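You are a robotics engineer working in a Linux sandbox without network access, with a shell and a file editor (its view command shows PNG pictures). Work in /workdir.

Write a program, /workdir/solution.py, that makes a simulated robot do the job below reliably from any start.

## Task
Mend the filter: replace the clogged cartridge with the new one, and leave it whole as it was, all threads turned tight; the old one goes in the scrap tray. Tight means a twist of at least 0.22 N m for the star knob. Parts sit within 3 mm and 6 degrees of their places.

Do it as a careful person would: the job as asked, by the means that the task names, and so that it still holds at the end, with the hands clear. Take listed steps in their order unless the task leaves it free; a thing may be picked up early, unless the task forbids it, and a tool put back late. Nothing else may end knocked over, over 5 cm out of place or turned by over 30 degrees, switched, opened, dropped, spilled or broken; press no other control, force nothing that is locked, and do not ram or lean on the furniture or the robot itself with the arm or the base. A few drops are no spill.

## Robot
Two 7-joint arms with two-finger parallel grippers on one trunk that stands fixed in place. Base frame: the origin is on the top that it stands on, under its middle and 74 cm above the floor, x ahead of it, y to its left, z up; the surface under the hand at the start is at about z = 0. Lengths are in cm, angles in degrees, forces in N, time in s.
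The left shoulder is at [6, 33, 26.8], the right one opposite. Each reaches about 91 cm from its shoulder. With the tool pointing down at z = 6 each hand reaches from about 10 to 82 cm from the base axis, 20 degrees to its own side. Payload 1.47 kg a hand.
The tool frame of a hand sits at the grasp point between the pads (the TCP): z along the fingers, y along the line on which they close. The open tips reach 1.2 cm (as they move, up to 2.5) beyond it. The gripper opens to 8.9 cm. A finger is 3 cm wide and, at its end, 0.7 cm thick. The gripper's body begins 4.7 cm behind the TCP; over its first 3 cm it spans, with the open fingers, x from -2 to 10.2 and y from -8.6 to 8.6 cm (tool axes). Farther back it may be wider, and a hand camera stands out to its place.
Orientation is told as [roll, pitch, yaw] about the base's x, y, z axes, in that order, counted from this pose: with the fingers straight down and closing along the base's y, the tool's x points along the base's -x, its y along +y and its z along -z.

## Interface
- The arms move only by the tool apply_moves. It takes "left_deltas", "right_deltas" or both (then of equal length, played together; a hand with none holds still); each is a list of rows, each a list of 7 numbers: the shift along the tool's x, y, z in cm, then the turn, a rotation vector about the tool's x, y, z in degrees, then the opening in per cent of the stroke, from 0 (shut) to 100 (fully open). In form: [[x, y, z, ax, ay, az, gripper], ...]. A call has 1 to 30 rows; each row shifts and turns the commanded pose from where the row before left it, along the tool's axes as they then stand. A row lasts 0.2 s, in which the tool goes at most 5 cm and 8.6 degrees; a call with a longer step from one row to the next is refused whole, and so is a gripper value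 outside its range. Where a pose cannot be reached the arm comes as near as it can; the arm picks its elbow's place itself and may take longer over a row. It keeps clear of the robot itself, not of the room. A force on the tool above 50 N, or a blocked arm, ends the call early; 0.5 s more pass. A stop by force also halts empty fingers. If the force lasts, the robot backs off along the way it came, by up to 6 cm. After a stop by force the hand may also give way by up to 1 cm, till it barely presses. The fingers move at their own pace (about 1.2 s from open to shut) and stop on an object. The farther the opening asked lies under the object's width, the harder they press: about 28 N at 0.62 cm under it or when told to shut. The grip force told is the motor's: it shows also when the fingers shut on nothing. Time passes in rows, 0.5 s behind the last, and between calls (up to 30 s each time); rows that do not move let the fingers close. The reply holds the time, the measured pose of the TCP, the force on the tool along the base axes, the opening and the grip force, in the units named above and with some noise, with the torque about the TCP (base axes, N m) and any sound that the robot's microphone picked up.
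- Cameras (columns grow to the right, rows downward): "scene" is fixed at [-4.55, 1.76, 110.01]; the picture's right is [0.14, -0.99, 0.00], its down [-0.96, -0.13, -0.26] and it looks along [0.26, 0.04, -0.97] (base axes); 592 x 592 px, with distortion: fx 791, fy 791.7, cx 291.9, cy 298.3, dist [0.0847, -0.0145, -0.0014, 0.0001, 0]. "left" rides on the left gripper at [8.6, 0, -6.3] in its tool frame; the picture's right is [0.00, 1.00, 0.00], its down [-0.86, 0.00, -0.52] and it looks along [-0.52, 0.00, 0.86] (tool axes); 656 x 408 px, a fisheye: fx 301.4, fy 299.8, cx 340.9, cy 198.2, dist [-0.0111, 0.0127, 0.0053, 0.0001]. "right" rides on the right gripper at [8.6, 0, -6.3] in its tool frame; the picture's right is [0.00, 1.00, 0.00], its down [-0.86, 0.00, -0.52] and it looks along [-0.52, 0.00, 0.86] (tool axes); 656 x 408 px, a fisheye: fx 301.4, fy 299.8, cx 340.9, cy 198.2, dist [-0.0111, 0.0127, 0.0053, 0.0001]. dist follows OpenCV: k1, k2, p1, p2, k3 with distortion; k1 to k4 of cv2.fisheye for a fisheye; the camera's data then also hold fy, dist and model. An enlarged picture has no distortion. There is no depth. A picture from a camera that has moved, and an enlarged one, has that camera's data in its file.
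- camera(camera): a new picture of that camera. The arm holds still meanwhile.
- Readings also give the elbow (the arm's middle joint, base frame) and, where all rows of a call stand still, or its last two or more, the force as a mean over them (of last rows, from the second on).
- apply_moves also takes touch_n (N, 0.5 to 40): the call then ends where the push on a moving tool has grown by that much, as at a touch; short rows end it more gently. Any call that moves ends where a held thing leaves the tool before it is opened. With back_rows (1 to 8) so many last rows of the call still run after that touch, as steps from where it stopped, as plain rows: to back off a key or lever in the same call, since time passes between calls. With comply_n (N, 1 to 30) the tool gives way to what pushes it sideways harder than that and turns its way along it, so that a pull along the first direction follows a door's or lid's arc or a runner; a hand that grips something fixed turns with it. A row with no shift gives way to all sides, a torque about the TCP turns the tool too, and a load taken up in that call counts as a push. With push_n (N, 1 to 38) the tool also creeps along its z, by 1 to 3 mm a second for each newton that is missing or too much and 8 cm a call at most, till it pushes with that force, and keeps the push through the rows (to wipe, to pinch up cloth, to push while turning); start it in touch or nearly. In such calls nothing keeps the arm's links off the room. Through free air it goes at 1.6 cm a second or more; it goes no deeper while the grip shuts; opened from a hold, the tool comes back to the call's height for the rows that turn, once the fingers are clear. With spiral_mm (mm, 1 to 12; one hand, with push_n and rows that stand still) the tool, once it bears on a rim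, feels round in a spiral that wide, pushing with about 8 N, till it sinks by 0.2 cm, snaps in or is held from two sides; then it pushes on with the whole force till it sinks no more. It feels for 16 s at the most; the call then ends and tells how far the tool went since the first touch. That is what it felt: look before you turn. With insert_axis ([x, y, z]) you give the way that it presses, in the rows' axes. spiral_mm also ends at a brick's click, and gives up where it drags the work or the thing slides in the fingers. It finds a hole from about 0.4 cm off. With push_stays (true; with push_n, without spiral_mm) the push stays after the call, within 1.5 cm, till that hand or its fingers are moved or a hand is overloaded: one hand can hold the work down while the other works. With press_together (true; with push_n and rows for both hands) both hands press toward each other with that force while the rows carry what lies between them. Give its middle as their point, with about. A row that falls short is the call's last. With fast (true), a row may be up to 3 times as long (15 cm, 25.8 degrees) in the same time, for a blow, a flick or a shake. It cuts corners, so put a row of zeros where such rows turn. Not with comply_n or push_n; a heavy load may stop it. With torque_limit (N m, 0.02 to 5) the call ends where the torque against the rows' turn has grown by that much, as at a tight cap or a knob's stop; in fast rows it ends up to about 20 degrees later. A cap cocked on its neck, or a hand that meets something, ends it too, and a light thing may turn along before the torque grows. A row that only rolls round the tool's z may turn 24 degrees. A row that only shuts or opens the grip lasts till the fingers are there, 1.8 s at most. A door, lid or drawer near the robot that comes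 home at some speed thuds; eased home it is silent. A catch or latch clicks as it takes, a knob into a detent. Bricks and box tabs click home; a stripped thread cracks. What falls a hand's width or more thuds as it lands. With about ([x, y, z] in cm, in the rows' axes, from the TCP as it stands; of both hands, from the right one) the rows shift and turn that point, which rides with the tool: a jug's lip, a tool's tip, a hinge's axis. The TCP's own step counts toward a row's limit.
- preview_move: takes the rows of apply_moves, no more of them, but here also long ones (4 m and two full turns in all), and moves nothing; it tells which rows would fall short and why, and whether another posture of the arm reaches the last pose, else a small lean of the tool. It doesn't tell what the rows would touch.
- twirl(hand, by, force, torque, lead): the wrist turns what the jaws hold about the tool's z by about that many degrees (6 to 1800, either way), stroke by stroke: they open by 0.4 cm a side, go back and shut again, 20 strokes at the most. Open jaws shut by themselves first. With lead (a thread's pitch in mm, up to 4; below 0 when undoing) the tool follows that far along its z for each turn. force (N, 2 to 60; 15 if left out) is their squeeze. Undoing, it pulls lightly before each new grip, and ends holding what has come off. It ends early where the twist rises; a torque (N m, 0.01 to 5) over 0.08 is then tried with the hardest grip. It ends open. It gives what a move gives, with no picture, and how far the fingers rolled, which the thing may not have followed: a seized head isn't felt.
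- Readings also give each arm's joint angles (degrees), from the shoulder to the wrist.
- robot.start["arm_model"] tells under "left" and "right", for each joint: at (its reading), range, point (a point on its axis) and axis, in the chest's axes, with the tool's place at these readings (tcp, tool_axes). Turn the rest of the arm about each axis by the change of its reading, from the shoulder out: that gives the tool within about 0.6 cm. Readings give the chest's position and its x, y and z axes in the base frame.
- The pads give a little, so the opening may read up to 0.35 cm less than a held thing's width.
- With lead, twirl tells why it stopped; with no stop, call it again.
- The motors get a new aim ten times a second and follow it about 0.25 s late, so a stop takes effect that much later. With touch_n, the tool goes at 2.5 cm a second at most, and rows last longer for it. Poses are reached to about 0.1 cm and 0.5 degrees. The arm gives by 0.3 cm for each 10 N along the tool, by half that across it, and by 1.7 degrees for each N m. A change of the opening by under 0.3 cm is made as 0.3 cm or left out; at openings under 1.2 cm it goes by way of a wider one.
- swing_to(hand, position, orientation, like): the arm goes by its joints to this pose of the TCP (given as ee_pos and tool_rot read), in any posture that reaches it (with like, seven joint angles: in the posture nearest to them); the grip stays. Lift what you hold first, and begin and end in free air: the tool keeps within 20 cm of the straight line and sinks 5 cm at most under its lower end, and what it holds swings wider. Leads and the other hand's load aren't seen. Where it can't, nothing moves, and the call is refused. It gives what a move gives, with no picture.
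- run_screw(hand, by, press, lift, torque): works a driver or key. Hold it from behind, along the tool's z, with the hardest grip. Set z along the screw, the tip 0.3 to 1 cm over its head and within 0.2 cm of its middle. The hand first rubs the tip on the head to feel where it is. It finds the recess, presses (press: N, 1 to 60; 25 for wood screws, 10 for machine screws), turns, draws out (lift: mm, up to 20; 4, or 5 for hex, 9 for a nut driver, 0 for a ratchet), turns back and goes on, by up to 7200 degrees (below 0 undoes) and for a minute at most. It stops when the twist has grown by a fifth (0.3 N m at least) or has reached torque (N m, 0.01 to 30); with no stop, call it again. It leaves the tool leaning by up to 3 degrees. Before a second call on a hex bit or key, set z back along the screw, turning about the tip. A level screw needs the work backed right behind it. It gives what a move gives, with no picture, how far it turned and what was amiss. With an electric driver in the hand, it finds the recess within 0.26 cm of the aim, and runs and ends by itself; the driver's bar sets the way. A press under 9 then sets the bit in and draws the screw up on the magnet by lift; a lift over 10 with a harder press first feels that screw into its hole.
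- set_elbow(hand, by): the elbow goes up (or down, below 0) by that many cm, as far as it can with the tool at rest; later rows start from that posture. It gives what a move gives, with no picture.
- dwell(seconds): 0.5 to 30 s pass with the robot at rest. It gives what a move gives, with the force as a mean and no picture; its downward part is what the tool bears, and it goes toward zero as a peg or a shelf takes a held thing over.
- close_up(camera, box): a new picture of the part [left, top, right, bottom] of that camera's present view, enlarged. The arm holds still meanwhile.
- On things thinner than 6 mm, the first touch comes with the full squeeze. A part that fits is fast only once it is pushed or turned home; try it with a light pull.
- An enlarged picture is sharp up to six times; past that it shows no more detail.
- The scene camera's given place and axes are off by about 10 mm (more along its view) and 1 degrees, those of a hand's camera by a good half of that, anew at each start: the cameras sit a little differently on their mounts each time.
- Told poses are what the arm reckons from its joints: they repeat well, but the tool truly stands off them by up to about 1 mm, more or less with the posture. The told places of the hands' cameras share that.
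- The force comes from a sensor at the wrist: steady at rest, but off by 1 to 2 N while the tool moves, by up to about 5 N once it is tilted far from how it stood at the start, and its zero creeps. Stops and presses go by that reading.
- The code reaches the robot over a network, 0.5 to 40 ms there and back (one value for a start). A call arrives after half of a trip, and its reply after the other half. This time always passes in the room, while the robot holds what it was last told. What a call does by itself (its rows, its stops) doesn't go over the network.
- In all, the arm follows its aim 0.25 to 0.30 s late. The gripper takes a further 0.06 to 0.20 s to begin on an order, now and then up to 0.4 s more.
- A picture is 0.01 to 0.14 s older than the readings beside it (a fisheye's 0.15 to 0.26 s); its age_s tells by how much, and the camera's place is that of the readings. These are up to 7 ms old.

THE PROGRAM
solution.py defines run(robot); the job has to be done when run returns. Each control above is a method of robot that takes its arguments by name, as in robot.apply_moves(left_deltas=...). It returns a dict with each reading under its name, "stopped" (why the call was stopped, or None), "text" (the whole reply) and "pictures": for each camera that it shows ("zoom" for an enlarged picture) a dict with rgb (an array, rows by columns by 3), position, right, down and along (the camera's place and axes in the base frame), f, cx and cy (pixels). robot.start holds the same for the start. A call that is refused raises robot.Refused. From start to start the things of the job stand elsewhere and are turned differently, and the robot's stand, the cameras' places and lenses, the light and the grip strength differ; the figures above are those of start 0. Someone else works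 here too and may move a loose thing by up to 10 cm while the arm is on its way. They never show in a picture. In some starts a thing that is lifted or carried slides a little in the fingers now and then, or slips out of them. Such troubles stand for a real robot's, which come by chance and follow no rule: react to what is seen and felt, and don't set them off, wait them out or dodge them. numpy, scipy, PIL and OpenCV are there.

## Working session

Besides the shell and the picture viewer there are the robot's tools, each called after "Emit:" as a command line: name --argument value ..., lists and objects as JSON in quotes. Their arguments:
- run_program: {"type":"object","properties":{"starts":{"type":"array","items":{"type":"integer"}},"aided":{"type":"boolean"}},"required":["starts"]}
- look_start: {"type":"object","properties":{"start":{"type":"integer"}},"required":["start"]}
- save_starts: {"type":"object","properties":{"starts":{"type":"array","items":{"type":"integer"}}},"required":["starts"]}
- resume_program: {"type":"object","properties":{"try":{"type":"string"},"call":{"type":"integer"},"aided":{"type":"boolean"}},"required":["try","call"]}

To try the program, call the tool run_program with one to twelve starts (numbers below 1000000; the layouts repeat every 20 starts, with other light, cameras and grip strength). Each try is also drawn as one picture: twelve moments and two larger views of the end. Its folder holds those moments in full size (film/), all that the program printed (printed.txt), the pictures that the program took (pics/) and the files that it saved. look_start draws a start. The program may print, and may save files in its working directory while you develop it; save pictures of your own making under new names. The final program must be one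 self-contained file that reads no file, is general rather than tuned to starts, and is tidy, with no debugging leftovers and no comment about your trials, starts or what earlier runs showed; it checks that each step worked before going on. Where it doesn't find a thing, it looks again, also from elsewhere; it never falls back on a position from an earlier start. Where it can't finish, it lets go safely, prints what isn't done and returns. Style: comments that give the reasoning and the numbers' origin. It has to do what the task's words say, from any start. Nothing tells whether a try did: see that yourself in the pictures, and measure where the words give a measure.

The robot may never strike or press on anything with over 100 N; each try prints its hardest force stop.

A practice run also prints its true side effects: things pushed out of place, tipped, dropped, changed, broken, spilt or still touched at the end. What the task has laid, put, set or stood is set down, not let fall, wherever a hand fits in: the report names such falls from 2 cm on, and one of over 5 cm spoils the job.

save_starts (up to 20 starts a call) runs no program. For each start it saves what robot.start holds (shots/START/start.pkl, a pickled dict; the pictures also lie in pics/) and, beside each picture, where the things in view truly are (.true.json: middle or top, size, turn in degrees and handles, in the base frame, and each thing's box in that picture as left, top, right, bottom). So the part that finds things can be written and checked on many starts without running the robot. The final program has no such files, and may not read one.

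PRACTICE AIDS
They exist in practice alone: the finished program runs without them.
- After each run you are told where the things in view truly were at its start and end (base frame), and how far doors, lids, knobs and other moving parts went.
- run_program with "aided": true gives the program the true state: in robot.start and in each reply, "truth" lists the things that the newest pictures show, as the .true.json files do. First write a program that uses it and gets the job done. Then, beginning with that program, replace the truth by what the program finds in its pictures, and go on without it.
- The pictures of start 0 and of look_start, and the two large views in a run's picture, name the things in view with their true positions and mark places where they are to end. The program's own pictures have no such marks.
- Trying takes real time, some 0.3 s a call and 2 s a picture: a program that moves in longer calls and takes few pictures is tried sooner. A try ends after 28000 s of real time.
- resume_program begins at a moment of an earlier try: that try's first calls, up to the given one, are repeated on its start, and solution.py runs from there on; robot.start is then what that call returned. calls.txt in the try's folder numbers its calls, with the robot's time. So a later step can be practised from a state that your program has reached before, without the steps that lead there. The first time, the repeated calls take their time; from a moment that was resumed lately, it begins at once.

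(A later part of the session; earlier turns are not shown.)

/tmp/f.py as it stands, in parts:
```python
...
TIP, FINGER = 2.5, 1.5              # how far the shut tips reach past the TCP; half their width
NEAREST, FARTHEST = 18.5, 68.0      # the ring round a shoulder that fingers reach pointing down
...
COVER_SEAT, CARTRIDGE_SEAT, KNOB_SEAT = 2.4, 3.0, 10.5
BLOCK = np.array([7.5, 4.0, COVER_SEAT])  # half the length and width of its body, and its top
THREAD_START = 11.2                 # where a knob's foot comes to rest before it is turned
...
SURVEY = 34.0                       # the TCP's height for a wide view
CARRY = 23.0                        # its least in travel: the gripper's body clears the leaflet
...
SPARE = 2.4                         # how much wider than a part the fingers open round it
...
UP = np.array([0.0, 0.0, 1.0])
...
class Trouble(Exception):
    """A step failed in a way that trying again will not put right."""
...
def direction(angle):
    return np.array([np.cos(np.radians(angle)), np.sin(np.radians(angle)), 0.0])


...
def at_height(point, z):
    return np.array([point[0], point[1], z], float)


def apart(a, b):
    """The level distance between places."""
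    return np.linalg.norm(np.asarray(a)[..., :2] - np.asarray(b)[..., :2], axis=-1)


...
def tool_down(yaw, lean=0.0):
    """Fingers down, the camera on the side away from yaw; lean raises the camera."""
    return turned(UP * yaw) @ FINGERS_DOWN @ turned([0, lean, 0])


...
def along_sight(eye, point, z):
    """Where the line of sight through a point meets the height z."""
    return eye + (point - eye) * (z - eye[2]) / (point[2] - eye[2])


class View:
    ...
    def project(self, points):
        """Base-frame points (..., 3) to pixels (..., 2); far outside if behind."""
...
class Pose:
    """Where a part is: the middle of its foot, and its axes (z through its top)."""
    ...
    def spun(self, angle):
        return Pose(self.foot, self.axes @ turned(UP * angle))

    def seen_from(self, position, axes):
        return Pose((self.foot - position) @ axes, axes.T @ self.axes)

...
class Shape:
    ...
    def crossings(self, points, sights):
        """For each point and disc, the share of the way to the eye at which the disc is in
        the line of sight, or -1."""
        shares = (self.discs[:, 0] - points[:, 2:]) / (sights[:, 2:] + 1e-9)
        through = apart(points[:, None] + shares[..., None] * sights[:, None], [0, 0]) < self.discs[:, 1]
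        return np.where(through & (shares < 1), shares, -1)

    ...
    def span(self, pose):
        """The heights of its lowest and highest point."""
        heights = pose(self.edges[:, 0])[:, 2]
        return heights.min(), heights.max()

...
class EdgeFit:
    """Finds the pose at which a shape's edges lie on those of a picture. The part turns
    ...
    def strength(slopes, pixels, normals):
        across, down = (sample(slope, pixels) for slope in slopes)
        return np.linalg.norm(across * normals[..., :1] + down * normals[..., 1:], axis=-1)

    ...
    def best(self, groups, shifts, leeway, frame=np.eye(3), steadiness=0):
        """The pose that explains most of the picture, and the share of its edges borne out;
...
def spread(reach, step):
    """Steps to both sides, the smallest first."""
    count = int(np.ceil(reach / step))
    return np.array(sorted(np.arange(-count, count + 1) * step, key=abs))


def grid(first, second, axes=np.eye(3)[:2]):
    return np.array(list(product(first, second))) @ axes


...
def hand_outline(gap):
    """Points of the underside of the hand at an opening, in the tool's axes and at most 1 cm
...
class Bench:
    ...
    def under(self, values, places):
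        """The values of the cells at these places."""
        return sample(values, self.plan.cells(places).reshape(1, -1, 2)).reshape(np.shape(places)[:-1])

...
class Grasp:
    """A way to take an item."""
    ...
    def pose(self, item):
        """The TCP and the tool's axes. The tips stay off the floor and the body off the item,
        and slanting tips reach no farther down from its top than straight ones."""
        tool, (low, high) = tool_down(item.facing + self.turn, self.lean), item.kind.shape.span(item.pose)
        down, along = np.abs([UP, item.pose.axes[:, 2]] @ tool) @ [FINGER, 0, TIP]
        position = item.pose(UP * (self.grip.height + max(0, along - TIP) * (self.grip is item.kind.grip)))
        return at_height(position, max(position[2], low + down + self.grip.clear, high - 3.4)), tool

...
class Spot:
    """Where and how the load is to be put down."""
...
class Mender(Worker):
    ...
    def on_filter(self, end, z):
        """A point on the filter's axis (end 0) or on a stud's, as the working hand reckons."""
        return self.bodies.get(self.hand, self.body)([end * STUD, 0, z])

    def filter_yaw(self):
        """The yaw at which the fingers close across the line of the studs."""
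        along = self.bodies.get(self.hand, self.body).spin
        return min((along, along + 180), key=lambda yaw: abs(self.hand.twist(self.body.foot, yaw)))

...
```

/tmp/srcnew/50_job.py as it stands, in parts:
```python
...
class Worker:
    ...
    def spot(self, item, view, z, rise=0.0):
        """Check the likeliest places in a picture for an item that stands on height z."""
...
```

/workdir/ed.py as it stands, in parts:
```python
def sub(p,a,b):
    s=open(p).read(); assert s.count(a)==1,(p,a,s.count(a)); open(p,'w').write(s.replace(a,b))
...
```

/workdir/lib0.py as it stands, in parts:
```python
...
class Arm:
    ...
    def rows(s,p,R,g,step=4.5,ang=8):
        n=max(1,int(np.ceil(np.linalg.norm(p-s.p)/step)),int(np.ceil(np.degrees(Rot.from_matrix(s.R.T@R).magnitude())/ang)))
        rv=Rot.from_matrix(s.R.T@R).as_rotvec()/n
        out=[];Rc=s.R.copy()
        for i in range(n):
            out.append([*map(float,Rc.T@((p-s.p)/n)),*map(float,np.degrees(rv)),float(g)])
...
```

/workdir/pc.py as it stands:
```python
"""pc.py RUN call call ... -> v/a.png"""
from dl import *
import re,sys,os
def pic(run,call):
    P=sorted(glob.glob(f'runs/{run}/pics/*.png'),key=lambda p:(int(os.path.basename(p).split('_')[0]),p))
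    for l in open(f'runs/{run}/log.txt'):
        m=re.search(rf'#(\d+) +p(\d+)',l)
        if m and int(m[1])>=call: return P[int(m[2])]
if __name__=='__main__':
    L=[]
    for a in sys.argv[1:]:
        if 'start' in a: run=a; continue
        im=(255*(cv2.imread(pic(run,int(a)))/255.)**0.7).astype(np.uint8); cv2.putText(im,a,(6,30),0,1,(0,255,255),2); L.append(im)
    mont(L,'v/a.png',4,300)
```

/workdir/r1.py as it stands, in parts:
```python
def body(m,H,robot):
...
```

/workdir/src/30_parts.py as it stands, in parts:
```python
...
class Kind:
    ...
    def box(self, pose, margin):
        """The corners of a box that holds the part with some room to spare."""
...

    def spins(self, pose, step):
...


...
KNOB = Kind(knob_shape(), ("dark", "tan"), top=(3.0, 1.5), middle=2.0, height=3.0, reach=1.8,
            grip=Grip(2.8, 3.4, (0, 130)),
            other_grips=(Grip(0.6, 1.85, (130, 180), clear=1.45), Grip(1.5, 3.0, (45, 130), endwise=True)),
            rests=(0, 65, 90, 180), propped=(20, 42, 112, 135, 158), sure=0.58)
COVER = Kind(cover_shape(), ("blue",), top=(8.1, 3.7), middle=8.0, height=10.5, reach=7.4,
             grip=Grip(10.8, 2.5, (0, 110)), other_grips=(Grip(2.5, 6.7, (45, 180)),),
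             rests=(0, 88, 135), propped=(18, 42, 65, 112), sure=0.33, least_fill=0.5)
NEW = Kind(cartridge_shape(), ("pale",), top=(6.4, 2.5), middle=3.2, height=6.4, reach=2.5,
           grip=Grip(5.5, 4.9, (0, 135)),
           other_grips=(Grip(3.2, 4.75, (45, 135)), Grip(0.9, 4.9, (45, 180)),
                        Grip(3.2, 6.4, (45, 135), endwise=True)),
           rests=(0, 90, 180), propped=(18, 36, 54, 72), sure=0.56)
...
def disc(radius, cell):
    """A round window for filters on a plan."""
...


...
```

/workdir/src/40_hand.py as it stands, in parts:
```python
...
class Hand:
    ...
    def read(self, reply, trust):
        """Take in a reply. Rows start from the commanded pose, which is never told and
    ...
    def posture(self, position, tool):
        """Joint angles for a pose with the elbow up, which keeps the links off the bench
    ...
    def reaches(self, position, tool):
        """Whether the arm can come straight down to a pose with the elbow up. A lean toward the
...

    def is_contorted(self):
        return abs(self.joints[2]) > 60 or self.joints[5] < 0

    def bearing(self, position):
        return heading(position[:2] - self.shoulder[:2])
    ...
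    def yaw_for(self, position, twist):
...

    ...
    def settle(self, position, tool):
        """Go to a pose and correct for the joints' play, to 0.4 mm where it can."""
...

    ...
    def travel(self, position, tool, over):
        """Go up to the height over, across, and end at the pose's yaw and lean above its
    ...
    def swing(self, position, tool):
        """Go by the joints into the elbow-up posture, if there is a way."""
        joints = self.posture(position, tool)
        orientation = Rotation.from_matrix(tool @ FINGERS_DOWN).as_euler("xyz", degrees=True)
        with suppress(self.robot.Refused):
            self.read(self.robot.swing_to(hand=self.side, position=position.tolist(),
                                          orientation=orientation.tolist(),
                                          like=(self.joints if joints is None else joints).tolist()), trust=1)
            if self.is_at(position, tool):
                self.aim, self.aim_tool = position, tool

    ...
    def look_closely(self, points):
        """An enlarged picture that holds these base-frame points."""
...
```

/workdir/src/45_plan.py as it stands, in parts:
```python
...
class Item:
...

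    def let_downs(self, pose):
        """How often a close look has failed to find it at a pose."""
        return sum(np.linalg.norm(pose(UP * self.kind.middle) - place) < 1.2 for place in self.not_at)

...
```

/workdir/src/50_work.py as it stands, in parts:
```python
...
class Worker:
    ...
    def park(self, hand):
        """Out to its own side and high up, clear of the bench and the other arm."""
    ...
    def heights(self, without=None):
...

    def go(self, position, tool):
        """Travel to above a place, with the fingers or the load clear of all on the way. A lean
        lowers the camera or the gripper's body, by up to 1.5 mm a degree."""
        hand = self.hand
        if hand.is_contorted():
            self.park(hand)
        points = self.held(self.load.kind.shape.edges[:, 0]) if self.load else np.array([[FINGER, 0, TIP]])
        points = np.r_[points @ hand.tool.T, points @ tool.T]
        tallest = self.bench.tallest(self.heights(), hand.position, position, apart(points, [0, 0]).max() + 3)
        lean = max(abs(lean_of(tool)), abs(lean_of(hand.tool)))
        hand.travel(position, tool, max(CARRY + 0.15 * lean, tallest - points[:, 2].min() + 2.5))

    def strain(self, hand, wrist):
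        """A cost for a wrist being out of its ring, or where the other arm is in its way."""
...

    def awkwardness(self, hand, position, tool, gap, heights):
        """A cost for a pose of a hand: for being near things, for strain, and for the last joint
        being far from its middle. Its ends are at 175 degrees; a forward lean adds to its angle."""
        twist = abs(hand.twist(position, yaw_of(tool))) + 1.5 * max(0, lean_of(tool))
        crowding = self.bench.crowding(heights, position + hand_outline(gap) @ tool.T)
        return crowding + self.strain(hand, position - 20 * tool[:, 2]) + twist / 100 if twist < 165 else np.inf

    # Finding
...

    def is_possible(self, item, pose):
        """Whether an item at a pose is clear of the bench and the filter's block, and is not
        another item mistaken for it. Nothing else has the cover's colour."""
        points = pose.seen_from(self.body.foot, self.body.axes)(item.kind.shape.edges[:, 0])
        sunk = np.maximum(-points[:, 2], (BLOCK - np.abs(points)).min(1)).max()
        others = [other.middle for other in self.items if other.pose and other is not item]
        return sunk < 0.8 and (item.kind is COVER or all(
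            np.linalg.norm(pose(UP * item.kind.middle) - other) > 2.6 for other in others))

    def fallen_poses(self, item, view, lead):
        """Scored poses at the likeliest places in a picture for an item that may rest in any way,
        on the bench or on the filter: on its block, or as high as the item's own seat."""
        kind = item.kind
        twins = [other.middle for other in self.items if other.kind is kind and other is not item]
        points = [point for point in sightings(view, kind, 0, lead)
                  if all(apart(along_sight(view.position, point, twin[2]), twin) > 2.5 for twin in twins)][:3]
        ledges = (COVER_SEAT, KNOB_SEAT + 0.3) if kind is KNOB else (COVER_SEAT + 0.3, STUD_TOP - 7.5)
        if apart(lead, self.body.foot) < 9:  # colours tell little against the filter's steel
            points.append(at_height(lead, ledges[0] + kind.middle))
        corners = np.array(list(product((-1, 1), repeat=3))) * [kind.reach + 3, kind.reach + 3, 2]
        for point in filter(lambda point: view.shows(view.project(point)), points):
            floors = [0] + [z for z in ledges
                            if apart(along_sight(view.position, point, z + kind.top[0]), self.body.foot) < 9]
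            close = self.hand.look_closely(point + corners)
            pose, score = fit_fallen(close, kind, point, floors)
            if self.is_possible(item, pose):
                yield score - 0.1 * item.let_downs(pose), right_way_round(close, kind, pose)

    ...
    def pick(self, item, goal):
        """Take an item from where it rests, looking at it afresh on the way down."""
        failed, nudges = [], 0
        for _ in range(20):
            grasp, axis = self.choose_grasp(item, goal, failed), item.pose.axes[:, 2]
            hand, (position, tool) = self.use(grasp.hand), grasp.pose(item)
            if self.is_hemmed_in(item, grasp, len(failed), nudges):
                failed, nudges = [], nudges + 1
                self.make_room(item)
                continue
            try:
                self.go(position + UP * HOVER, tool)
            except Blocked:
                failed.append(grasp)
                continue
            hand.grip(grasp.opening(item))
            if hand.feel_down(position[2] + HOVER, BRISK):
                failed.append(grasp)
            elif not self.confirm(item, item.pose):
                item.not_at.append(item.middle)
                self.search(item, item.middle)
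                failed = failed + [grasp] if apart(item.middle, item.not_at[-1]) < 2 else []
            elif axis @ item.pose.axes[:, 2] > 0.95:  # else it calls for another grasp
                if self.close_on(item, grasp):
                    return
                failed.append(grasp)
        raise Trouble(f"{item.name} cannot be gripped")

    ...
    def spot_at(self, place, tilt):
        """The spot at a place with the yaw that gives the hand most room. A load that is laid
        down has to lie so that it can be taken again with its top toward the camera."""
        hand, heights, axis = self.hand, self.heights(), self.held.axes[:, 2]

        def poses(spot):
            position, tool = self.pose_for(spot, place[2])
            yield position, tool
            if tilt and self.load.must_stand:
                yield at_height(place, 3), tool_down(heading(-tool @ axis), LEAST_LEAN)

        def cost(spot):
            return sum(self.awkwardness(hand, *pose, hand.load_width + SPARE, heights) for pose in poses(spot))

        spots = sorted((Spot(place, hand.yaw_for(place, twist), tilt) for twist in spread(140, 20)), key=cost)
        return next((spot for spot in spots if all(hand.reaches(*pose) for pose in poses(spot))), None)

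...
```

```bash
cd /workdir && cat src/60_job.py; cat build.sh ed.py
```

```text
# --------------------------------------------------------------------------
# The job
# --------------------------------------------------------------------------

class Mender(Worker):
    """The steps of the leaflet. The studs are told apart as the ends -1 and 1."""

    def __init__(self, robot):
        super().__init__(robot)
        self.cover = Item("the cover", COVER)
        self.old = Item("the clogged cartridge", OLD, must_stand=False)
        self.new = Item("the new cartridge", NEW)
        self.knobs = {-1: Item("the first knob", KNOB), 1: Item("the second knob", KNOB)}
        self.items = [self.cover, self.old, self.new, *self.knobs.values()]

    def steps(self):
        return [("find the filter, the new cartridge and the tray", self.look_round),
                ("take the first knob off", lambda: self.take_knob_off(-1)),
                ("take the second knob off", lambda: self.take_knob_off(1)),
                ("take the cover off", lambda: self.bring(self.cover, self.set_aside, self.body.foot)),
                ("put the clogged cartridge in the tray", self.scrap_old),
                ("seat the new cartridge", self.seat_new),
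                ("put the cover on", self.put_cover_on),
                ("screw the second knob on", lambda: self.screw_knob_on(1, alone=True)),
                ("screw the first knob on", lambda: self.screw_knob_on(-1, alone=False)),
                ("turn both knobs tight", self.tighten_both)]

    # Where the filter is

    def on_filter(self, end, z):
        """A point on the filter's axis (end 0) or on a stud's, as the working hand reckons."""
        return self.bodies.get(self.hand, self.body)([end * STUD, 0, z])

    def filter_yaw(self):
        """The yaw at which the fingers close across the line of the studs."""
        along = self.bodies.get(self.hand, self.body).spin
        return min((along, along + 180), key=lambda yaw: abs(self.hand.twist(self.body.foot, yaw)))

    def filter_hand(self):
        return min(self.bodies, key=lambda hand: apart(hand.shoulder, self.body.foot))

    def look_round(self):
        """The scene camera is off by up to 3 cm, so it only tells where to look."""
        leads = sightings(View(self.robot.start["pictures"]["scene"]), COVER, COVER_SEAT, None)[:1]
        for hand in self.hands:
            self.park(hand)
        scene = View(self.robot.camera(camera="scene")["pictures"]["scene"])
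        leads = sightings(scene, COVER, COVER_SEAT, None)[:1] + leads
        if not any(self.spot_standing(self.cover, view, COVER_SEAT) for view in self.lookouts(leads)):
            raise Trouble("the filter is nowhere to be seen")
        self.body, first = self.cover.pose.upright(0), self.hand
        for hand in sorted(self.hands, key=lambda hand: hand is not first):
            if hand is first or hand.ease(self.body.foot) > STUD:
                self.use(hand)
                self.calibrate()
                self.survey()
        self.cover.pose = self.body.upright(COVER_SEAT)
        self.old.pose = self.body.upright(CARTRIDGE_SEAT)
        for end, knob in self.knobs.items():
            knob.pose = Pose(self.on_filter(end, KNOB_SEAT))
        if not self.new.pose:
            self.search(self.new, (sightings(scene, NEW, 0, None) + [self.body.foot])[0])
        if self.tray is None:
            self.search_tray([])

    def survey(self):
        """From over the filter, look all round for bare bench, the tray and the new cartridge."""
        hand, position = self.hand, self.on_filter(0, SURVEY)
        for twist in (-135, -45, 45, 135):
            hand.travel(position, tool_down(hand.yaw_for(position, twist)), SURVEY)
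            view = self.glance()
            self.spot_tray(view)
            if not self.new.pose:
                self.spot_standing(self.new, view, 0)

    def calibrate(self):
        """Find how the camera sits on its hand, and where the filter is, from the knobs as
        they show from several sides and heights. The camera's told place is off by up to
        1.5 cm, and the parts have to meet within about 1 mm."""
        hand, marks = self.hand, []

        def body_at(values):
            return Pose([*values[6:8], 0], turned(UP * values[8]))

        def misses(values):
            rows = []
            for picture, end, pixel in marks:
                view, top = View(picture, values[:6]), body_at(values)([end * STUD, 0, FILTER_TOP])
                rows.append((view.project(top) - pixel) * np.linalg.norm(top - view.position) / picture["f"])
            return np.array(rows)

        first = values = np.r_[hand.mount, self.body.foot[:2], self.body.spin]
        doubt = np.array([1, 1, 1, 0.7, 0.7, 0.7, 3, 3, 5])
        # Over which end, how high and at what twist. The last have a knob as near as a load is,
        # yet 1 cm below the open tips. A second round, if needed, is a little apart.
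        stations = [(0, 27, 20), (0, 20, 125), (0, 23, -135),
                    (-1, 16, -100), (-1, 16, 80), (1, 16, 130), (1, 16, -50)]
        hand.grip(STROKE)
        for shift in (0, 25):
            for over, z, twist in stations:
                position = self.on_filter(over, z + shift / 25)
                hand.travel(position, tool_down(hand.yaw_for(position, twist + shift)),
                            SURVEY if not marks else position[2])
                hand.move(position)
                guesses = {end: Pose(self.on_filter(end, KNOB_SEAT)) for end in ([over] if over else [-1, 1])}
                view = hand.look_closely(np.concatenate([KNOB.box(guess, 1.8) for guess in guesses.values()]))
                for end, guess in guesses.items():
                    pose, score = fit_standing(view, KNOB, guess, reach=1.8, rise=2)
                    if score > KNOB.sure:
                        marks.append((view.picture, end, view.project(pose(UP * KNOB.height))))
                values = least_squares(lambda v: np.r_[misses(v).ravel() / 0.02, (v - first) / doubt],
                                       values, loss="soft_l1", x_scale=doubt).x
                hand.mount, self.bodies[hand] = values[:6], body_at(values)
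            if len(marks) >= 8 and np.quantile(np.abs(misses(values)), 0.85) < 0.06:
                self.body = self.bodies[hand]
                return
        raise Trouble("the filter's knobs cannot be measured")

    # Taking apart

    def straddle_knob(self, end):
        """Bring the open fingers round a knob that is on its stud."""
        hand, knob = self.use(self.filter_hand()), self.knobs[end]
        tool = tool_down(self.filter_yaw())
        hover = self.on_filter(end, KNOB_SEAT + KNOB.grip.height + HOVER)
        self.go(hover, tool)
        hand.grip(KNOB.grip.width + 1.6)
        hand.settle(hover, tool)
        if not self.confirm(knob, Pose(self.on_filter(end, KNOB_SEAT)), reach=0.3):
            raise Trouble(f"{knob.name} is not on its stud")
        grasp = self.on_filter(end, knob.pose.foot[2] + KNOB.grip.height)
        if hand.feel_down(grasp[2], BRISK):
            raise Trouble(f"something is in the way of the fingers at {knob.name}")
        hand.settle(grasp, tool)

    def unscrew(self, end):
        """The thread is six turns long, and one call makes two or three."""
        self.straddle_knob(end)
        hand, knob = self.hand, self.knobs[end]
        if not any("come off" in hand.twirl(-1800, torque=0.8) for _ in range(6)):
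            raise Trouble(f"{knob.name} does not come off")
        knob.pose = Pose(hand.position - UP * KNOB.grip.height)
        self.take_hold(knob, KNOB.grip)

    def take_knob_off(self, end):
        self.unscrew(end)
        self.bring(self.knobs[end], self.set_aside, self.body.foot)

    def scrap_old(self):
        """One that has fallen into the tray is set down there anew, if it can be gripped."""
        try:
            self.bring(self.old, self.put_in_tray, self.tray)
        except Trouble:
            if self.load or not self.is_in_tray(self.old.middle):
                raise

    def is_in_tray(self, place):
        """Whether a cartridge at a place is clear of the tray's outer edge."""
        self.hand.rise(CARRY)
        return self.bench.under(self.bench.tray_room(self.glance()), place) > OLD.reach - 0.5

    def put_in_tray(self):
        """The tray may have been moved, so it is looked at twice on the way down."""
        spot = self.spot_at(self.tray, self.old.best_rest(self.held.axes[:, 2])[0])
        if spot is None:
            raise Blocked("the tray is out of this arm's reach")
        self.go(*self.pose_for(spot, TRAY_FLOOR))
        if not self.spot_tray(self.glance()):
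            self.search_tray([spot.place])
        if apart(spot.place, self.tray) > 3:
            return False
        spot = replace(spot, place=self.tray)
        return (self.approach(spot, TRAY_RIM + 3)
                and self.bench.under(self.bench.tray_room(self.glance()), spot.place) > 3
                and self.set_down(spot) and self.is_in_tray(self.old.middle))

    # Putting together

    def held_upright(self, within):
        return self.held.axes[2, 2] < -np.cos(np.radians(within))

    def well_held(self):
        """Whether the load sits square enough in the fingers, and far enough on their pads,
        to be pushed home."""
        x, _, z = self.held(UP * self.load.kind.grip.height)
        return self.held_upright(6) and abs(x) < 0.8 and z < 1.1

    def seat_spot(self, end, seat):
        """The cover goes back the same way round, where the last joint allows it."""
        place, yaw = self.on_filter(end, seat), self.filter_yaw()
        if self.load.kind is not COVER:
            return Spot(place, yaw)
        ears = heading(tool_down(yaw) @ self.held.axes[:, 0])
        turn = abs(wrap(ears - self.body.spin)) > 90 and abs(self.hand.twist(place, yaw + 180)) < 150
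        return Spot(place, yaw + 180 * turn, square=True)

    def fit_load(self, end, seat, clear):
        """Lower the load onto the filter till its foot is at the height seat. It is lined up
        at the height clear. One that is badly held is set aside, to be taken anew."""
        hand = self.hand
        if hand in self.bodies and self.held_upright(6):
            spot = self.seat_spot(end, seat)
            self.approach(spot, clear)
            for _ in range(3):
                if not (self.check_load() and self.well_held()):
                    break
                short = self.lower(spot, clear)
                if 0.2 < short < np.inf:  # on a rim: the fits leave about 1 mm, as does the arm's play
                    hand.follow([(hand.aim, hand.aim_tool)], still=2, push_n=10, spiral_mm=3)
                    self.check_load()
                    short = self.load_over(spot)
                if -0.5 < short < 0.25:
                    return True
                hand.rise(self.pose_for(spot, clear)[0][2])
        self.set_aside([self.filter_hand()])
        return False

    def is_seated(self, item, end, seat):
        """Within the 3 mm that the task allows."""
        place = self.on_filter(end, seat)
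        if not self.confirm(item, Pose(place, item.pose.upright(0).axes), reach=0.3):
            self.search(item, place)
        return item.pose.tilt < 6 and np.linalg.norm(item.pose.foot - place) < 0.3

    def fit_part(self, item, seat, clear):
        def put():
            if not self.fit_load(0, seat, clear):
                return False
            self.let_go()
            return self.is_seated(item, 0, seat)

        self.bring(item, put, self.body.foot)

    def seat_new(self):
        self.fit_part(self.new, CARTRIDGE_SEAT, CARTRIDGE_SEAT + 3.5)

    def put_cover_on(self):
        self.fit_part(self.cover, COVER_SEAT, CARTRIDGE_SEAT + NEW.height + 1.5)

    def tighten(self, by, torque):
        """Turn the knob between the fingers till it takes a twist. Pads that slip on it at
        nearly that twist show as much."""
        for _ in range(6):
            stopped = self.hand.twirl(by, torque)
            slipped_at = re.search(r"at about ([\d.]+) N m", stopped)
            if "torque asked for" in stopped or slipped_at and float(slipped_at[1]) > SNUG - 0.05:
                return True
        return False

    def knob_is_home(self, end):
        self.hand.rise(KNOB_SEAT + KNOB.grip.height + HOVER)
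        return self.is_seated(self.knobs[end], end, KNOB_SEAT)

    def screw_knob_on(self, end, alone):
        """A knob that is alone tips the cover, and runs about 100 degrees past its seat in doing
        so. It is slackened by that much, so that the other can draw the cover level."""
        knob = self.knobs[end]

        def put():
            if not self.fit_load(end, THREAD_START, STUD_TOP + 1.5):
                return False
            # It stays on the stud's tip while the fingers are centred on the stud's axis.
            self.open_up()
            self.hand.settle(self.on_filter(end, THREAD_START + KNOB.grip.height), tool_down(self.filter_yaw()))
            snug = self.tighten(1800, SNUG)
            if snug and alone:
                self.hand.twirl(-110, torque=0.8)
            if self.knob_is_home(end) and snug:
                return True
            if apart(knob.pose.foot, self.on_filter(end, 0)) < 0.5:
                self.unscrew(end)
            return False

        self.bring(knob, put, self.body.foot)

    def tighten_both(self):
        for end in (1, -1):
            self.straddle_knob(end)
            if not (self.tighten(180, TIGHT) and self.knob_is_home(end)):
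                raise Trouble(f"{self.knobs[end].name} does not get tight")

    def stand_back(self):
        """Leave nothing in the hand, and the hand clear of the bench."""
        for put_down in (self.set_aside, self.put_down_by_touch):
            with suppress(Trouble, Slipped, self.robot.Refused):
                if self.load and self.hand.load_width:
                    put_down()
        with suppress(Trouble, Slipped, self.robot.Refused):
            if self.hand:
                self.park(self.hand)


def run(robot):
    mender = Mender(robot)
    steps = mender.steps()
    try:
        while steps:
            steps[0][1]()
            steps.pop(0)
    except (Trouble, robot.Refused) as trouble:
        print(f"Stopped: {trouble}. Not done: " + "; ".join(name for name, _ in steps) + ".")
    mender.stand_back()
#!/bin/bash
# build.sh [final | N (inject seed)]
cd /workdir; cat src/*.py > solution.py; [ "$1" = final ] || sed "s/^_INJECT = 0/_INJECT = ${1:-0}/" dev.py >> solution.py
python -c "exec(open('solution.py').read().replace('open(\"log.txt\", \"a\")','None'))" && wc -l solution.py
def sub(p,a,b):
    s=open(p).read(); assert s.count(a)==1,(p,a,s.count(a)); open(p,'w').write(s.replace(a,b))
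HD='src/00_head.py'; V='src/10_view.py'; S='src/20_shape.py'; P='src/30_parts.py'; B='src/35_bench.py'; H='src/40_hand.py'; G='src/45_plan.py'; W='src/50_work.py'; J='src/60_job.py'
```

```bash
cd /workdir && cp -r src old/src_048 && python - <<'EOF'
from ed import *
sub(H, '''    def is_contorted(self):
        return abs(self.joints[2]) > 60 or self.joints[5] < 0

''', '')
sub(W, '''        if hand.is_contorted():
            self.park(hand)
''', '')
sub(W, '''    def is_possible(self, item, pose):
        """Whether an item at a pose is clear of the bench and the filter's block, and is not
        another item mistaken for it. Nothing else has the cover's colour."""
        points = pose.seen_from(self.body.foot, self.body.axes)(item.kind.shape.edges[:, 0])
        sunk = np.maximum(-points[:, 2], (BLOCK - np.abs(points)).min(1)).max()
        others = [other.middle for other in self.items if other.pose and other is not item]
        return sunk < 0.8 and (item.kind is COVER or all(
            np.linalg.norm(pose(UP * item.kind.middle) - other) > 2.6 for other in others))
''', '''    def is_possible(self, item, pose, eye):
        """Whether an item seen at a pose is clear of the bench and the filter's block, and is
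        nothing else mistaken for it: another item, or the empty seat, which is as round as a
        cartridge's end. Nothing else has the cover's colour."""
        kind = item.kind
        points = pose.seen_from(self.body.foot, self.body.axes)(kind.shape.edges[:, 0])
        sunk = np.maximum(-points[:, 2], (BLOCK - np.abs(points)).min(1)).max()
        end = min(pose([0 * UP, kind.height * UP]), key=lambda point: np.linalg.norm(point - eye))
        is_seat = kind.shape is NEW.shape and apart(along_sight(eye, end, CARTRIDGE_SEAT), self.body.foot) < 0.3
        is_other = kind is not COVER and any(other.encloses(pose(UP * kind.middle))
                                             for other in self.items if other.pose and other is not item)
        return sunk < 0.8 and not is_seat and not is_other
''')
sub(W, "if self.is_possible(item, pose):", "if self.is_possible(item, pose, close.position):")
sub(G, '''    def let_downs(self, pose):''', '''    def encloses(self, point):
        """Whether a point is in it, or nearer to its middle than another part's can be."""
        own, (height, radius) = (point - self.pose.foot) @ self.pose.axes, self.kind.top
        return (apart(own, [0, 0]) < radius and -1 < own[2] < height
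                or np.linalg.norm(point - self.middle) < 2.6)

    def let_downs(self, pose):''')
EOF
cat tc4.py | head -60; cat dev.py; cat ev; cat sl.py
```

```text
from pc import *
for ok,run,call,path,mount,f,a,s in pickle.load(open('tc3.pkl','rb')):
    st=pickle.load(open(sorted(glob.glob(f'runs/{run}/state_*.pkl'))[-1],'rb')); body=list(st['bodies'].values())[0][0]
    v=View(load_pic(path),mount); p=Pose(f,a); e=p(np.outer([0,1],UP*6.4)); e=e[np.linalg.norm(e-v.position,axis=1).argmin()]
    print('T' if ok else 'F',f'{apart(along_sight(v.position,e,3.0),body):.2f}/{s:.2f}',end='  ')


# ---- development logging (not part of the final program)
import functools, time as _time, traceback, pickle as _pk
_LOG = open("log.txt", "a")
_S = {"d": 0, "t": 0, "n": 0, "truth": None}
def _f(x):
    if isinstance(x, np.ndarray): return str(np.round(x, 2).tolist()) if x.size <= 4 else (f"tool({yaw_of(x):.0f})" if x.shape == (3, 3) else "arr")
    if isinstance(x, Pose): return f"P{np.round(x.foot, 2).tolist()} tilt {x.tilt:.1f} spin {heading(x.axes[:, 2] if 20<x.tilt<160 else x.axes[:, 0]):.0f}"
    if isinstance(x, Item): return x.name.split()[1]
    if isinstance(x, Kind): return x.colours[0]
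    if isinstance(x, Hand): return x.side
    if isinstance(x, Grasp): return f"G({x.hand.side} h{x.grip.height} turn {x.turn} lean {x.lean})"
    if isinstance(x, Spot): return f"S({_f(x.place)} yaw {x.yaw:.0f} tilt {x.tilt})"
    if isinstance(x, (float, np.floating)): return f"{x:.2f}"
    if isinstance(x, (list, tuple)): return "(" + ", ".join(map(_f, x[:4])) + ")"
    if isinstance(x, (View,)) or callable(x): return "."
    return str(x)[:150]
def _log(*a): _LOG.write(f"{_S['t']:6.1f} #{_S['n']:<3d} p{_S.get('p',2):<3d} " + " " * _S["d"] + " ".join(map(str, a)) + "\n"); _LOG.flush()
def _wrap(f, name, skip, enter=True):
    @functools.wraps(f)
    def g(*a, **k):
        s = name + "(" + ", ".join([_f(x) for x in a[skip:]] + [f"{n}={_f(v)}" for n, v in k.items()]) + ")"
        if enter: _log(s)
        _S["d"] += 1
        try: r = f(*a, **k)
        except BaseException as e:
            _S["d"] -= 1; _log("!!", name, type(e).__name__, e); raise
        _S["d"] -= 1
        extra = ""
        if name == "check_load": extra = "held " + _f(a[0].held) + f" lean {np.degrees(np.arctan2(a[0].held.axes[0,2],-a[0].held.axes[2,2])):.1f} gap {a[0].hand.gap}"
        if name == "calibrate": extra = _f(a[0].body) + " " + str(a[0].hand.mount.round(2))
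        if name in ("fit_fallen", "fit_lying") and _S["truth"]:
            c = r[0](UP * a[1].height / 2); T = [t for t in _S["truth"] if "centre" in t]
            if T:
                t = min(T, key=lambda t: np.linalg.norm(t["centre"] - c)); extra = f"TRUE {t['name'][:6]} off {_f(c - t['centre'])} tilt {t['tilt']}"
        if name == "spot_tray": extra = _f(a[0].tray)
        if name in ("feel_down", "twirl", "swing"): extra = _f(a[0].position) + f" gap {a[0].gap} rolled {a[0].reply.get('fingers rolled','')}"
        if r is not None or extra or not enter: _log(name if enter else s, "->", _f(r), extra)
        return r
    return g
for _c, _ns, _e in ((Worker, "park nudge search search_tray pick lower set_down set_aside let_go", True), (Worker, "check_load spot_tray choose_grasp free_spot close_on", False),
                (Mender, "calibrate survey unscrew scrap_old put_in_tray fit_load fit_part screw_knob_on tighten_both", True),
                (Mender, "well_held is_seated is_in_tray", False), (Hand, "swing twirl feel_down", False)):
    for _n in _ns.split():
        if hasattr(_c, _n): setattr(_c, _n, _wrap(getattr(_c, _n), _n, 1, _e))
for _n in ("fit_standing", "fit_held", "fit_lying", "fit_fallen"):
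    globals()[_n] = _wrap(globals()[_n], _n, 2 if _n == "fit_fallen" else 9, False)
def _dump(m):
    P = lambda p: p and (p.foot, p.axes)
    _pk.dump(dict(mount={h.side: h.mount for h in m.hands}, bodies={h.side: P(b) for h, b in m.bodies.items()}, bare=m.bench.bare, red=m.bench.red,
                  arm=m.robot.start['arm_model'], tray=m.tray, items=[P(i.pose) for i in m.items], hand=m.hand and m.hand.side,
                  lens={h.side: ({k: v for k, v in h.lens.items() if k != "rgb"}, h.lens_tool) for h in m.hands}), open(f"state_{_S['n']}.pkl", "wb"))
def _dumping(f):
    def g(self, *a, **k):
        _dump(self); return f(self, *a, **k)
    return g
for _n in ("search", "pick", "unscrew", "fit_load"): setattr(Mender, _n, _dumping(getattr(Mender, _n)))
_INJECT = 0
_mi = Mender.__init__
def _minit(self, robot):
    _mi(self, robot); _S["m"] = self
    _S["rng"] = np.random.default_rng(int(abs(robot.start["chest position"][0] * 1e4 + robot.start["right_ee_pos"][0] * 1e3 + robot.start["pictures"].get("scene", {"position": [1]})["position"][0] * 1e5)) + _INJECT)
    _S["left"] = {}
Mender.__init__ = _minit
def _inject(k):
    """Drop each item at most once, after a random number of carried rows."""
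    m = _S.get("m")
    if not m or not m.load or not m.hand.load_width: return k
    key = m.hand.side + "_deltas"; rows = k[key]; name = m.load.name
    left = _S["left"].setdefault(name, int(_S["rng"].uniform(3, 200 if m.load.kind in (KNOB, COVER) else 90)))
    _S["left"][name] = left - len(rows)
    if not 0 < left <= len(rows): return k
    wide = min(100, 100 * (m.hand.load_width + 0.8) / STROKE); Z = [0] * 6
    head = rows[:max(0, min(left, 22) - 3)] + [r[:6] + [wide] for r in rows[max(0, min(left, 22) - 3):min(left, 22)]]
    _log("INJECT", name)
    return {key: head + [Z + [wide], Z + [wide], Z + [0], Z + [0]]}
class _Robot:
    def __init__(s, r): s.r = r; s.start = r.start; s.Refused = r.Refused
    def __getattr__(s, n):
        def g(**k):
            _S["n"] += 1
            if n == "apply_moves" and _INJECT: k = _inject(k)
            r = getattr(s.r, n)(**k); _S["t"] = r.get("time", _S["t"])
            if n in ("camera", "close_up"): _S["p"] = _S.get("p", 2) + 1
            if n == "set_elbow": _log("elbow", r[k["hand"] + "_joint angles"])
            if n == "close_up" and _S.get("m") and "truth" in r: _S["truth"] = r["truth"]
            st = r.get("stopped")
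            if st and "as much as was asked" not in st and n != "twirl": _log("STOP", n, st[:300])
            for l in r["text"].split("\n"):
                if any(w in l for w in ("sound", "heard", "thud", "click", "crack")) : _log("SOUND", l[:200])
            return r
        return g
_run = run
def run(robot):
    global print
    _p = print
    def print(*a): _log("PRINT", *a); _p(*a)
    try: _run(_Robot(robot))
    except Exception:
        _log(traceback.format_exc()); raise
    _log("END cpu", _time.process_time())
#!/bin/bash
# events of a run number
for d in /workdir/runs/$1_start*; do r=$(basename $d); echo "== $r $(tail -1 $d/log.txt | cut -c1-60)"; /workdir/lg $r ${2:-150} | grep -E "INJECT|STOP|SOUND|PRINT|nudge\(|search\(|search_tray\(|well_held\(\) -> False|check_load\(\) -> False|fit_load -> False|set_down -> False|is_seated.*False|close_on.*False|Traceback|!! (swing|pick|fd)" | grep -v "it sank and bears" | head -${3:-14}; done
import re,glob,sys
for f in sorted(sum([glob.glob(f'runs/{r}_start*/log.txt') for r in sys.argv[1:]],[])):
    L=open(f).read().split('\n'); out=[]; inj=False
    for i,l in enumerate(L):
        m=re.search(r'close_on\((\w+), G\(\w+ h(\S+).*-> True',l)
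        if m: out.append('| '+m[1][:3]+' ')
        if 'unscrew(' in l: out.append('| kn ')
        m=re.search(r'check_load\(\) -> (\w+) held P\[(.*?), .*?, (.*?)\]',l)
        if m: out.append(f'{float(m[3]):.1f}'+('?' if m[1]=='False' else '')+' ')
        if 'INJECT' in l: out.append('INJ ')
        if 'left the tool' in l:
            n=[re.search(r'search\(\w+, (.*)\)',x) for x in L[i:i+12]]; n=[x for x in n if x]
            out.append('**SLIP'+(n[0][1].replace(' ','') if n else '')+' ')
    print(f.split('/')[1],''.join(out)[:420])
```

```bash
cd /workdir && awk 'length>108{print FILENAME":"FNR": "length": "$0}' src/*.py; python -m pyflakes --version 2>/dev/null; nproc; ls runs | tail -5
```

```text
src/10_view.py:119: 110:         return ((np.abs(shares - 0.5) < 0.5) & (z < TIP) & (depth > 0) & (depth < 0.7 + (TIP - z) / 4)).any(0)
src/20_shape.py:107: 113:         seen = np.where(self.is_crease, one | other, one ^ other) & (self.crossings(points, sight) < 1e-3).all(1)
src/30_parts.py:60: 113:                  discs=[(0.0, 0.9, 1), (0.8, 0.9, 1), (1.68, 1.5, 0), (2.3, 1.38, 0), (3.0, 1.38, 0)], period=60)
src/30_parts.py:115: 119:     return EdgeFit(view, kind, top, guess(top)).best([kind.spins(guess, 6)], grid(steps, steps), [3, 3, rise, 0, 0, 0])
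src/30_parts.py:140: 113:         bearings = np.linspace(0, 360, 1 + int((18 + 6 * kind.reach) * np.sin(np.radians(tilt))), endpoint=False)
src/30_parts.py:160: 109:             return foot_first if np.median(fit.strength(fit.fine, rims, normals).max(0)) > 2.2 else top_first
src/35_bench.py:76: 111:         return self.under(cv2.dilate(heights, disc(radius, self.plan.cell)), np.linspace(start, end, 40)).max()
src/40_hand.py:68: 111:         postures = (self.posture(at_height(position, z), tool) for z in np.linspace(position[2], CARRY + 6, 4))
src/40_hand.py:136: 112:             self.travel(at_height(self.shoulder + (NEAREST + 6) * direction(0), SURVEY), tool_down(180), SURVEY)
src/40_hand.py:172: 110:                                           like=(self.joints if joints is None else joints).tolist()), trust=1)
src/45_plan.py:99: 113:     grips = [grip for grip in (kind.grip, *kind.other_grips) if grip.tilts[0] <= item.pose.tilt <= grip.tilts[1]]
src/45_plan.py:101: 115:     return [Grasp(hand, grip, turn + 90 * grip.endwise, lean) for grip, turn, lean in product(grips, turns, leans)]
src/50_work.py:52: 110:         tallest = self.bench.tallest(self.heights(), hand.position, position, apart(points, [0, 0]).max() + 3)
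src/50_work.py:66: 112:         return crowding + self.strain(hand, position - 20 * tool[:, 2]) + twist / 100 if twist < 165 else np.inf
src/50_work.py:120: 112:         is_seat = kind.shape is NEW.shape and apart(along_sight(eye, end, CARTRIDGE_SEAT), self.body.foot) < 0.3
src/50_work.py:131: 110:                   if all(apart(along_sight(view.position, point, twin[2]), twin) > 2.5 for twin in twins)][:3]
src/50_work.py:138: 109:                             if apart(along_sight(view.position, point, z + kind.top[0]), self.body.foot) < 9]
src/50_work.py:152: 113:                     item.pose = pose.spun(180 * (bool(item.pose) and pose.axes[:, 0] @ item.pose.axes[:, 0] < 0))
src/50_work.py:254: 112:             return (2 * self.bench.crowding(heights, swept) - 3 * min(self.bench.under(room, centre + shift), 8)
src/50_work.py:342: 111:         return at_height(spot.place, z) - at_height(load(UP * kind.height / 2), kind.shape.span(load)[0]), tool
src/50_work.py:394: 111:             return sum(self.awkwardness(hand, *pose, hand.load_width + SPARE, heights) for pose in poses(spot))
src/50_work.py:396: 110:         spots = sorted((Spot(place, hand.yaw_for(place, twist), tilt) for twist in spread(140, 20)), key=cost)
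src/60_job.py:89: 109:                 rows.append((view.project(top) - pixel) * np.linalg.norm(top - view.position) / picture["f"])
src/60_job.py:105: 110:                 guesses = {end: Pose(self.on_filter(end, KNOB_SEAT)) for end in ([over] if over else [-1, 1])}
src/60_job.py:106: 110:                 view = hand.look_closely(np.concatenate([KNOB.box(guess, 1.8) for guess in guesses.values()]))
src/60_job.py:264: 112:             self.hand.settle(self.on_filter(end, THREAD_START + KNOB.grip.height), tool_down(self.filter_yaw()))
2
045_start136
045_start137
046_start129
047_start129
048_start128
```

```bash
cd /workdir && python - <<'EOF'
from ed import *
sub(V, '''        return ((np.abs(shares - 0.5) < 0.5) & (z < TIP) & (depth > 0) & (depth < 0.7 + (TIP - z) / 4)).any(0)
''','''        in_finger = (z < TIP) & (depth > 0) & (depth < 0.7 + (TIP - z) / 4)
        return (in_finger & (shares > 0) & (shares < 1)).any(0)
''')
sub(S, '''        seen = np.where(self.is_crease, one | other, one ^ other) & (self.crossings(points, sight) < 1e-3).all(1)
''','''        seen = np.where(self.is_crease, one | other, one ^ other)
        seen &= (self.crossings(points, sight) < 1e-3).all(1)
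''')
sub(P, '''(2.3, 1.38, 0), (3.0, 1.38, 0)], period=60)''','''(2.3, 1.38, 0), (3.0, 1.38, 0)],
                 period=60)''')
sub(P, '''    return EdgeFit(view, kind, top, guess(top)).best([kind.spins(guess, 6)], grid(steps, steps), [3, 3, rise, 0, 0, 0])
''','''    fit = EdgeFit(view, kind, top, guess(top))
    return fit.best([kind.spins(guess, 6)], grid(steps, steps), [3, 3, rise, 0, 0, 0])
''')
sub(P, '''        bearings = np.linspace(0, 360, 1 + int((18 + 6 * kind.reach) * np.sin(np.radians(tilt))), endpoint=False)
''','''        count = 1 + int((18 + 6 * kind.reach) * np.sin(np.radians(tilt)))  # more, the farther it reaches
        bearings = np.linspace(0, 360, count, endpoint=False)
''')
sub(P, '''            return foot_first if np.median(fit.strength(fit.fine, rims, normals).max(0)) > 2.2 else top_first
''','''            has_hole = np.median(fit.strength(fit.fine, rims, normals).max(0)) > 2.2
            return foot_first if has_hole else top_first
''')
sub(B, '''        return self.under(cv2.dilate(heights, disc(radius, self.plan.cell)), np.linspace(start, end, 40)).max()
''','''        widened = cv2.dilate(heights, disc(radius, self.plan.cell))
        return self.under(widened, np.linspace(start, end, 40)).max()
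''')
sub(H, '''        postures = (self.posture(at_height(position, z), tool) for z in np.linspace(position[2], CARRY + 6, 4))
''','''        heights = np.linspace(position[2], CARRY + 6, 4)
        postures = (self.posture(at_height(position, z), tool) for z in heights)
''')
sub(H, '''            self.travel(at_height(self.shoulder + (NEAREST + 6) * direction(0), SURVEY), tool_down(180), SURVEY)
''','''            ahead = at_height(self.shoulder + (NEAREST + 6) * direction(0), SURVEY)
            self.travel(ahead, tool_down(180), SURVEY)
''')
sub(H, '''        with suppress(self.robot.Refused):
            self.read(self.robot.swing_to(hand=self.side, position=position.tolist(),
                                          orientation=orientation.tolist(),
                                          like=(self.joints if joints is None else joints).tolist()), trust=1)
''','''        like = self.joints if joints is None else joints
        with suppress(self.robot.Refused):
            self.read(self.robot.swing_to(hand=self.side, position=position.tolist(),
                                          orientation=orientation.tolist(), like=like.tolist()), trust=1)
''')
sub(G, '''    grips = [grip for grip in (kind.grip, *kind.other_grips) if grip.tilts[0] <= item.pose.tilt <= grip.tilts[1]]
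''','''    grips = [grip for grip in (kind.grip, *kind.other_grips)
             if grip.tilts[0] <= item.pose.tilt <= grip.tilts[1]]
''')
sub(G, '''    return [Grasp(hand, grip, turn + 90 * grip.endwise, lean) for grip, turn, lean in product(grips, turns, leans)]
''','''    return [Grasp(hand, grip, turn + 90 * grip.endwise, lean)
            for grip, turn, lean in product(grips, turns, leans)]
''')
sub(W, '''        tallest = self.bench.tallest(self.heights(), hand.position, position, apart(points, [0, 0]).max() + 3)
''','''        radius = apart(points, [0, 0]).max() + 3
        tallest = self.bench.tallest(self.heights(), hand.position, position, radius)
''')
sub(W, '''        crowding = self.bench.crowding(heights, position + hand_outline(gap) @ tool.T)
        return crowding + self.strain(hand, position - 20 * tool[:, 2]) + twist / 100 if twist < 165 else np.inf
''','''        if twist >= 165:
            return np.inf
        crowding = self.bench.crowding(heights, position + hand_outline(gap) @ tool.T)
        return crowding + self.strain(hand, position - 20 * tool[:, 2]) + twist / 100
''')
sub(W, '''        is_seat = kind.shape is NEW.shape and apart(along_sight(eye, end, CARTRIDGE_SEAT), self.body.foot) < 0.3
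''','''        off_seat = apart(along_sight(eye, end, CARTRIDGE_SEAT), self.body.foot)
        is_seat = kind.shape is NEW.shape and off_seat < 0.3
''')
sub(W, '''                  if all(apart(along_sight(view.position, point, twin[2]), twin) > 2.5 for twin in twins)][:3]
''','''                  if all(apart(along_sight(eye, point, twin[2]), twin) > 2.5 for twin in twins)][:3]
''')
sub(W, '''        kind = item.kind
        twins =''','''        kind, eye = item.kind, view.position
        twins =''')
sub(W, '''apart(along_sight(view.position, point, z + kind.top[0])''','''apart(along_sight(eye, point, z + kind.top[0])''')
sub(W, '''                    item.pose = pose.spun(180 * (bool(item.pose) and pose.axes[:, 0] @ item.pose.axes[:, 0] < 0))
''','''                    is_reversed = item.pose and pose.axes[:, 0] @ item.pose.axes[:, 0] < 0
                    item.pose = pose.spun(180) if is_reversed else pose
''')
sub(W, '''            return (2 * self.bench.crowding(heights, swept) - 3 * min(self.bench.under(room, centre + shift), 8)
''','''            return (2 * self.bench.crowding(heights, swept)
                    - 3 * min(self.bench.under(room, centre + shift), 8)
''')
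sub(W, '''        return at_height(spot.place, z) - at_height(load(UP * kind.height / 2), kind.shape.span(load)[0]), tool
''','''        underside = at_height(load(UP * kind.height / 2), kind.shape.span(load)[0])
        return at_height(spot.place, z) - underside, tool
''')
sub(W, '''        hand, heights, axis = self.hand, self.heights(), self.held.axes[:, 2]

        def poses''','''        hand, heights, axis = self.hand, self.heights(), self.held.axes[:, 2]
        gap = hand.load_width + SPARE

        def poses''')
sub(W, '''            return sum(self.awkwardness(hand, *pose, hand.load_width + SPARE, heights) for pose in poses(spot))

        spots = sorted((Spot(place, hand.yaw_for(place, twist), tilt) for twist in spread(140, 20)), key=cost)
        return next((spot for spot in spots if all(hand.reaches(*pose) for pose in poses(spot))), None)
''','''            return sum(self.awkwardness(hand, *pose, gap, heights) for pose in poses(spot))

        spots = [Spot(place, hand.yaw_for(place, twist), tilt) for twist in spread(140, 20)]
        return next((spot for spot in sorted(spots, key=cost)
                     if all(hand.reaches(*pose) for pose in poses(spot))), None)
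''')
sub(J, '''                rows.append((view.project(top) - pixel) * np.linalg.norm(top - view.position) / picture["f"])
''','''                cm_per_pixel = np.linalg.norm(top - view.position) / picture["f"]
                rows.append((view.project(top) - pixel) * cm_per_pixel)
''')
sub(J, '''                guesses = {end: Pose(self.on_filter(end, KNOB_SEAT)) for end in ([over] if over else [-1, 1])}
                view = hand.look_closely(np.concatenate([KNOB.box(guess, 1.8) for guess in guesses.values()]))
                for end, guess in guesses.items():
''','''                ends = [over] if over else [-1, 1]
                guesses = [Pose(self.on_filter(end, KNOB_SEAT)) for end in ends]
                view = hand.look_closely(np.concatenate([KNOB.box(guess, 1.8) for guess in guesses]))
                for end, guess in zip(ends, guesses):
''')
sub(J, '''            self.hand.settle(self.on_filter(end, THREAD_START + KNOB.grip.height), tool_down(self.filter_yaw()))
''','''            grasp = self.on_filter(end, THREAD_START + KNOB.grip.height)
            self.hand.settle(grasp, tool_down(self.filter_yaw()))
''')
sub(W, '''        for _ in range(20):
            grasp, axis =''','''        for _ in range(20):
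            if len(item.not_at) > 7:
                raise Trouble(f"{item.name} is never where it seems to be")
            grasp, axis =''')
EOF
awk 'length>108{print FILENAME":"FNR": "length": "$0}' src/*.py; ./build.sh
```

```text
1949 solution.py
```

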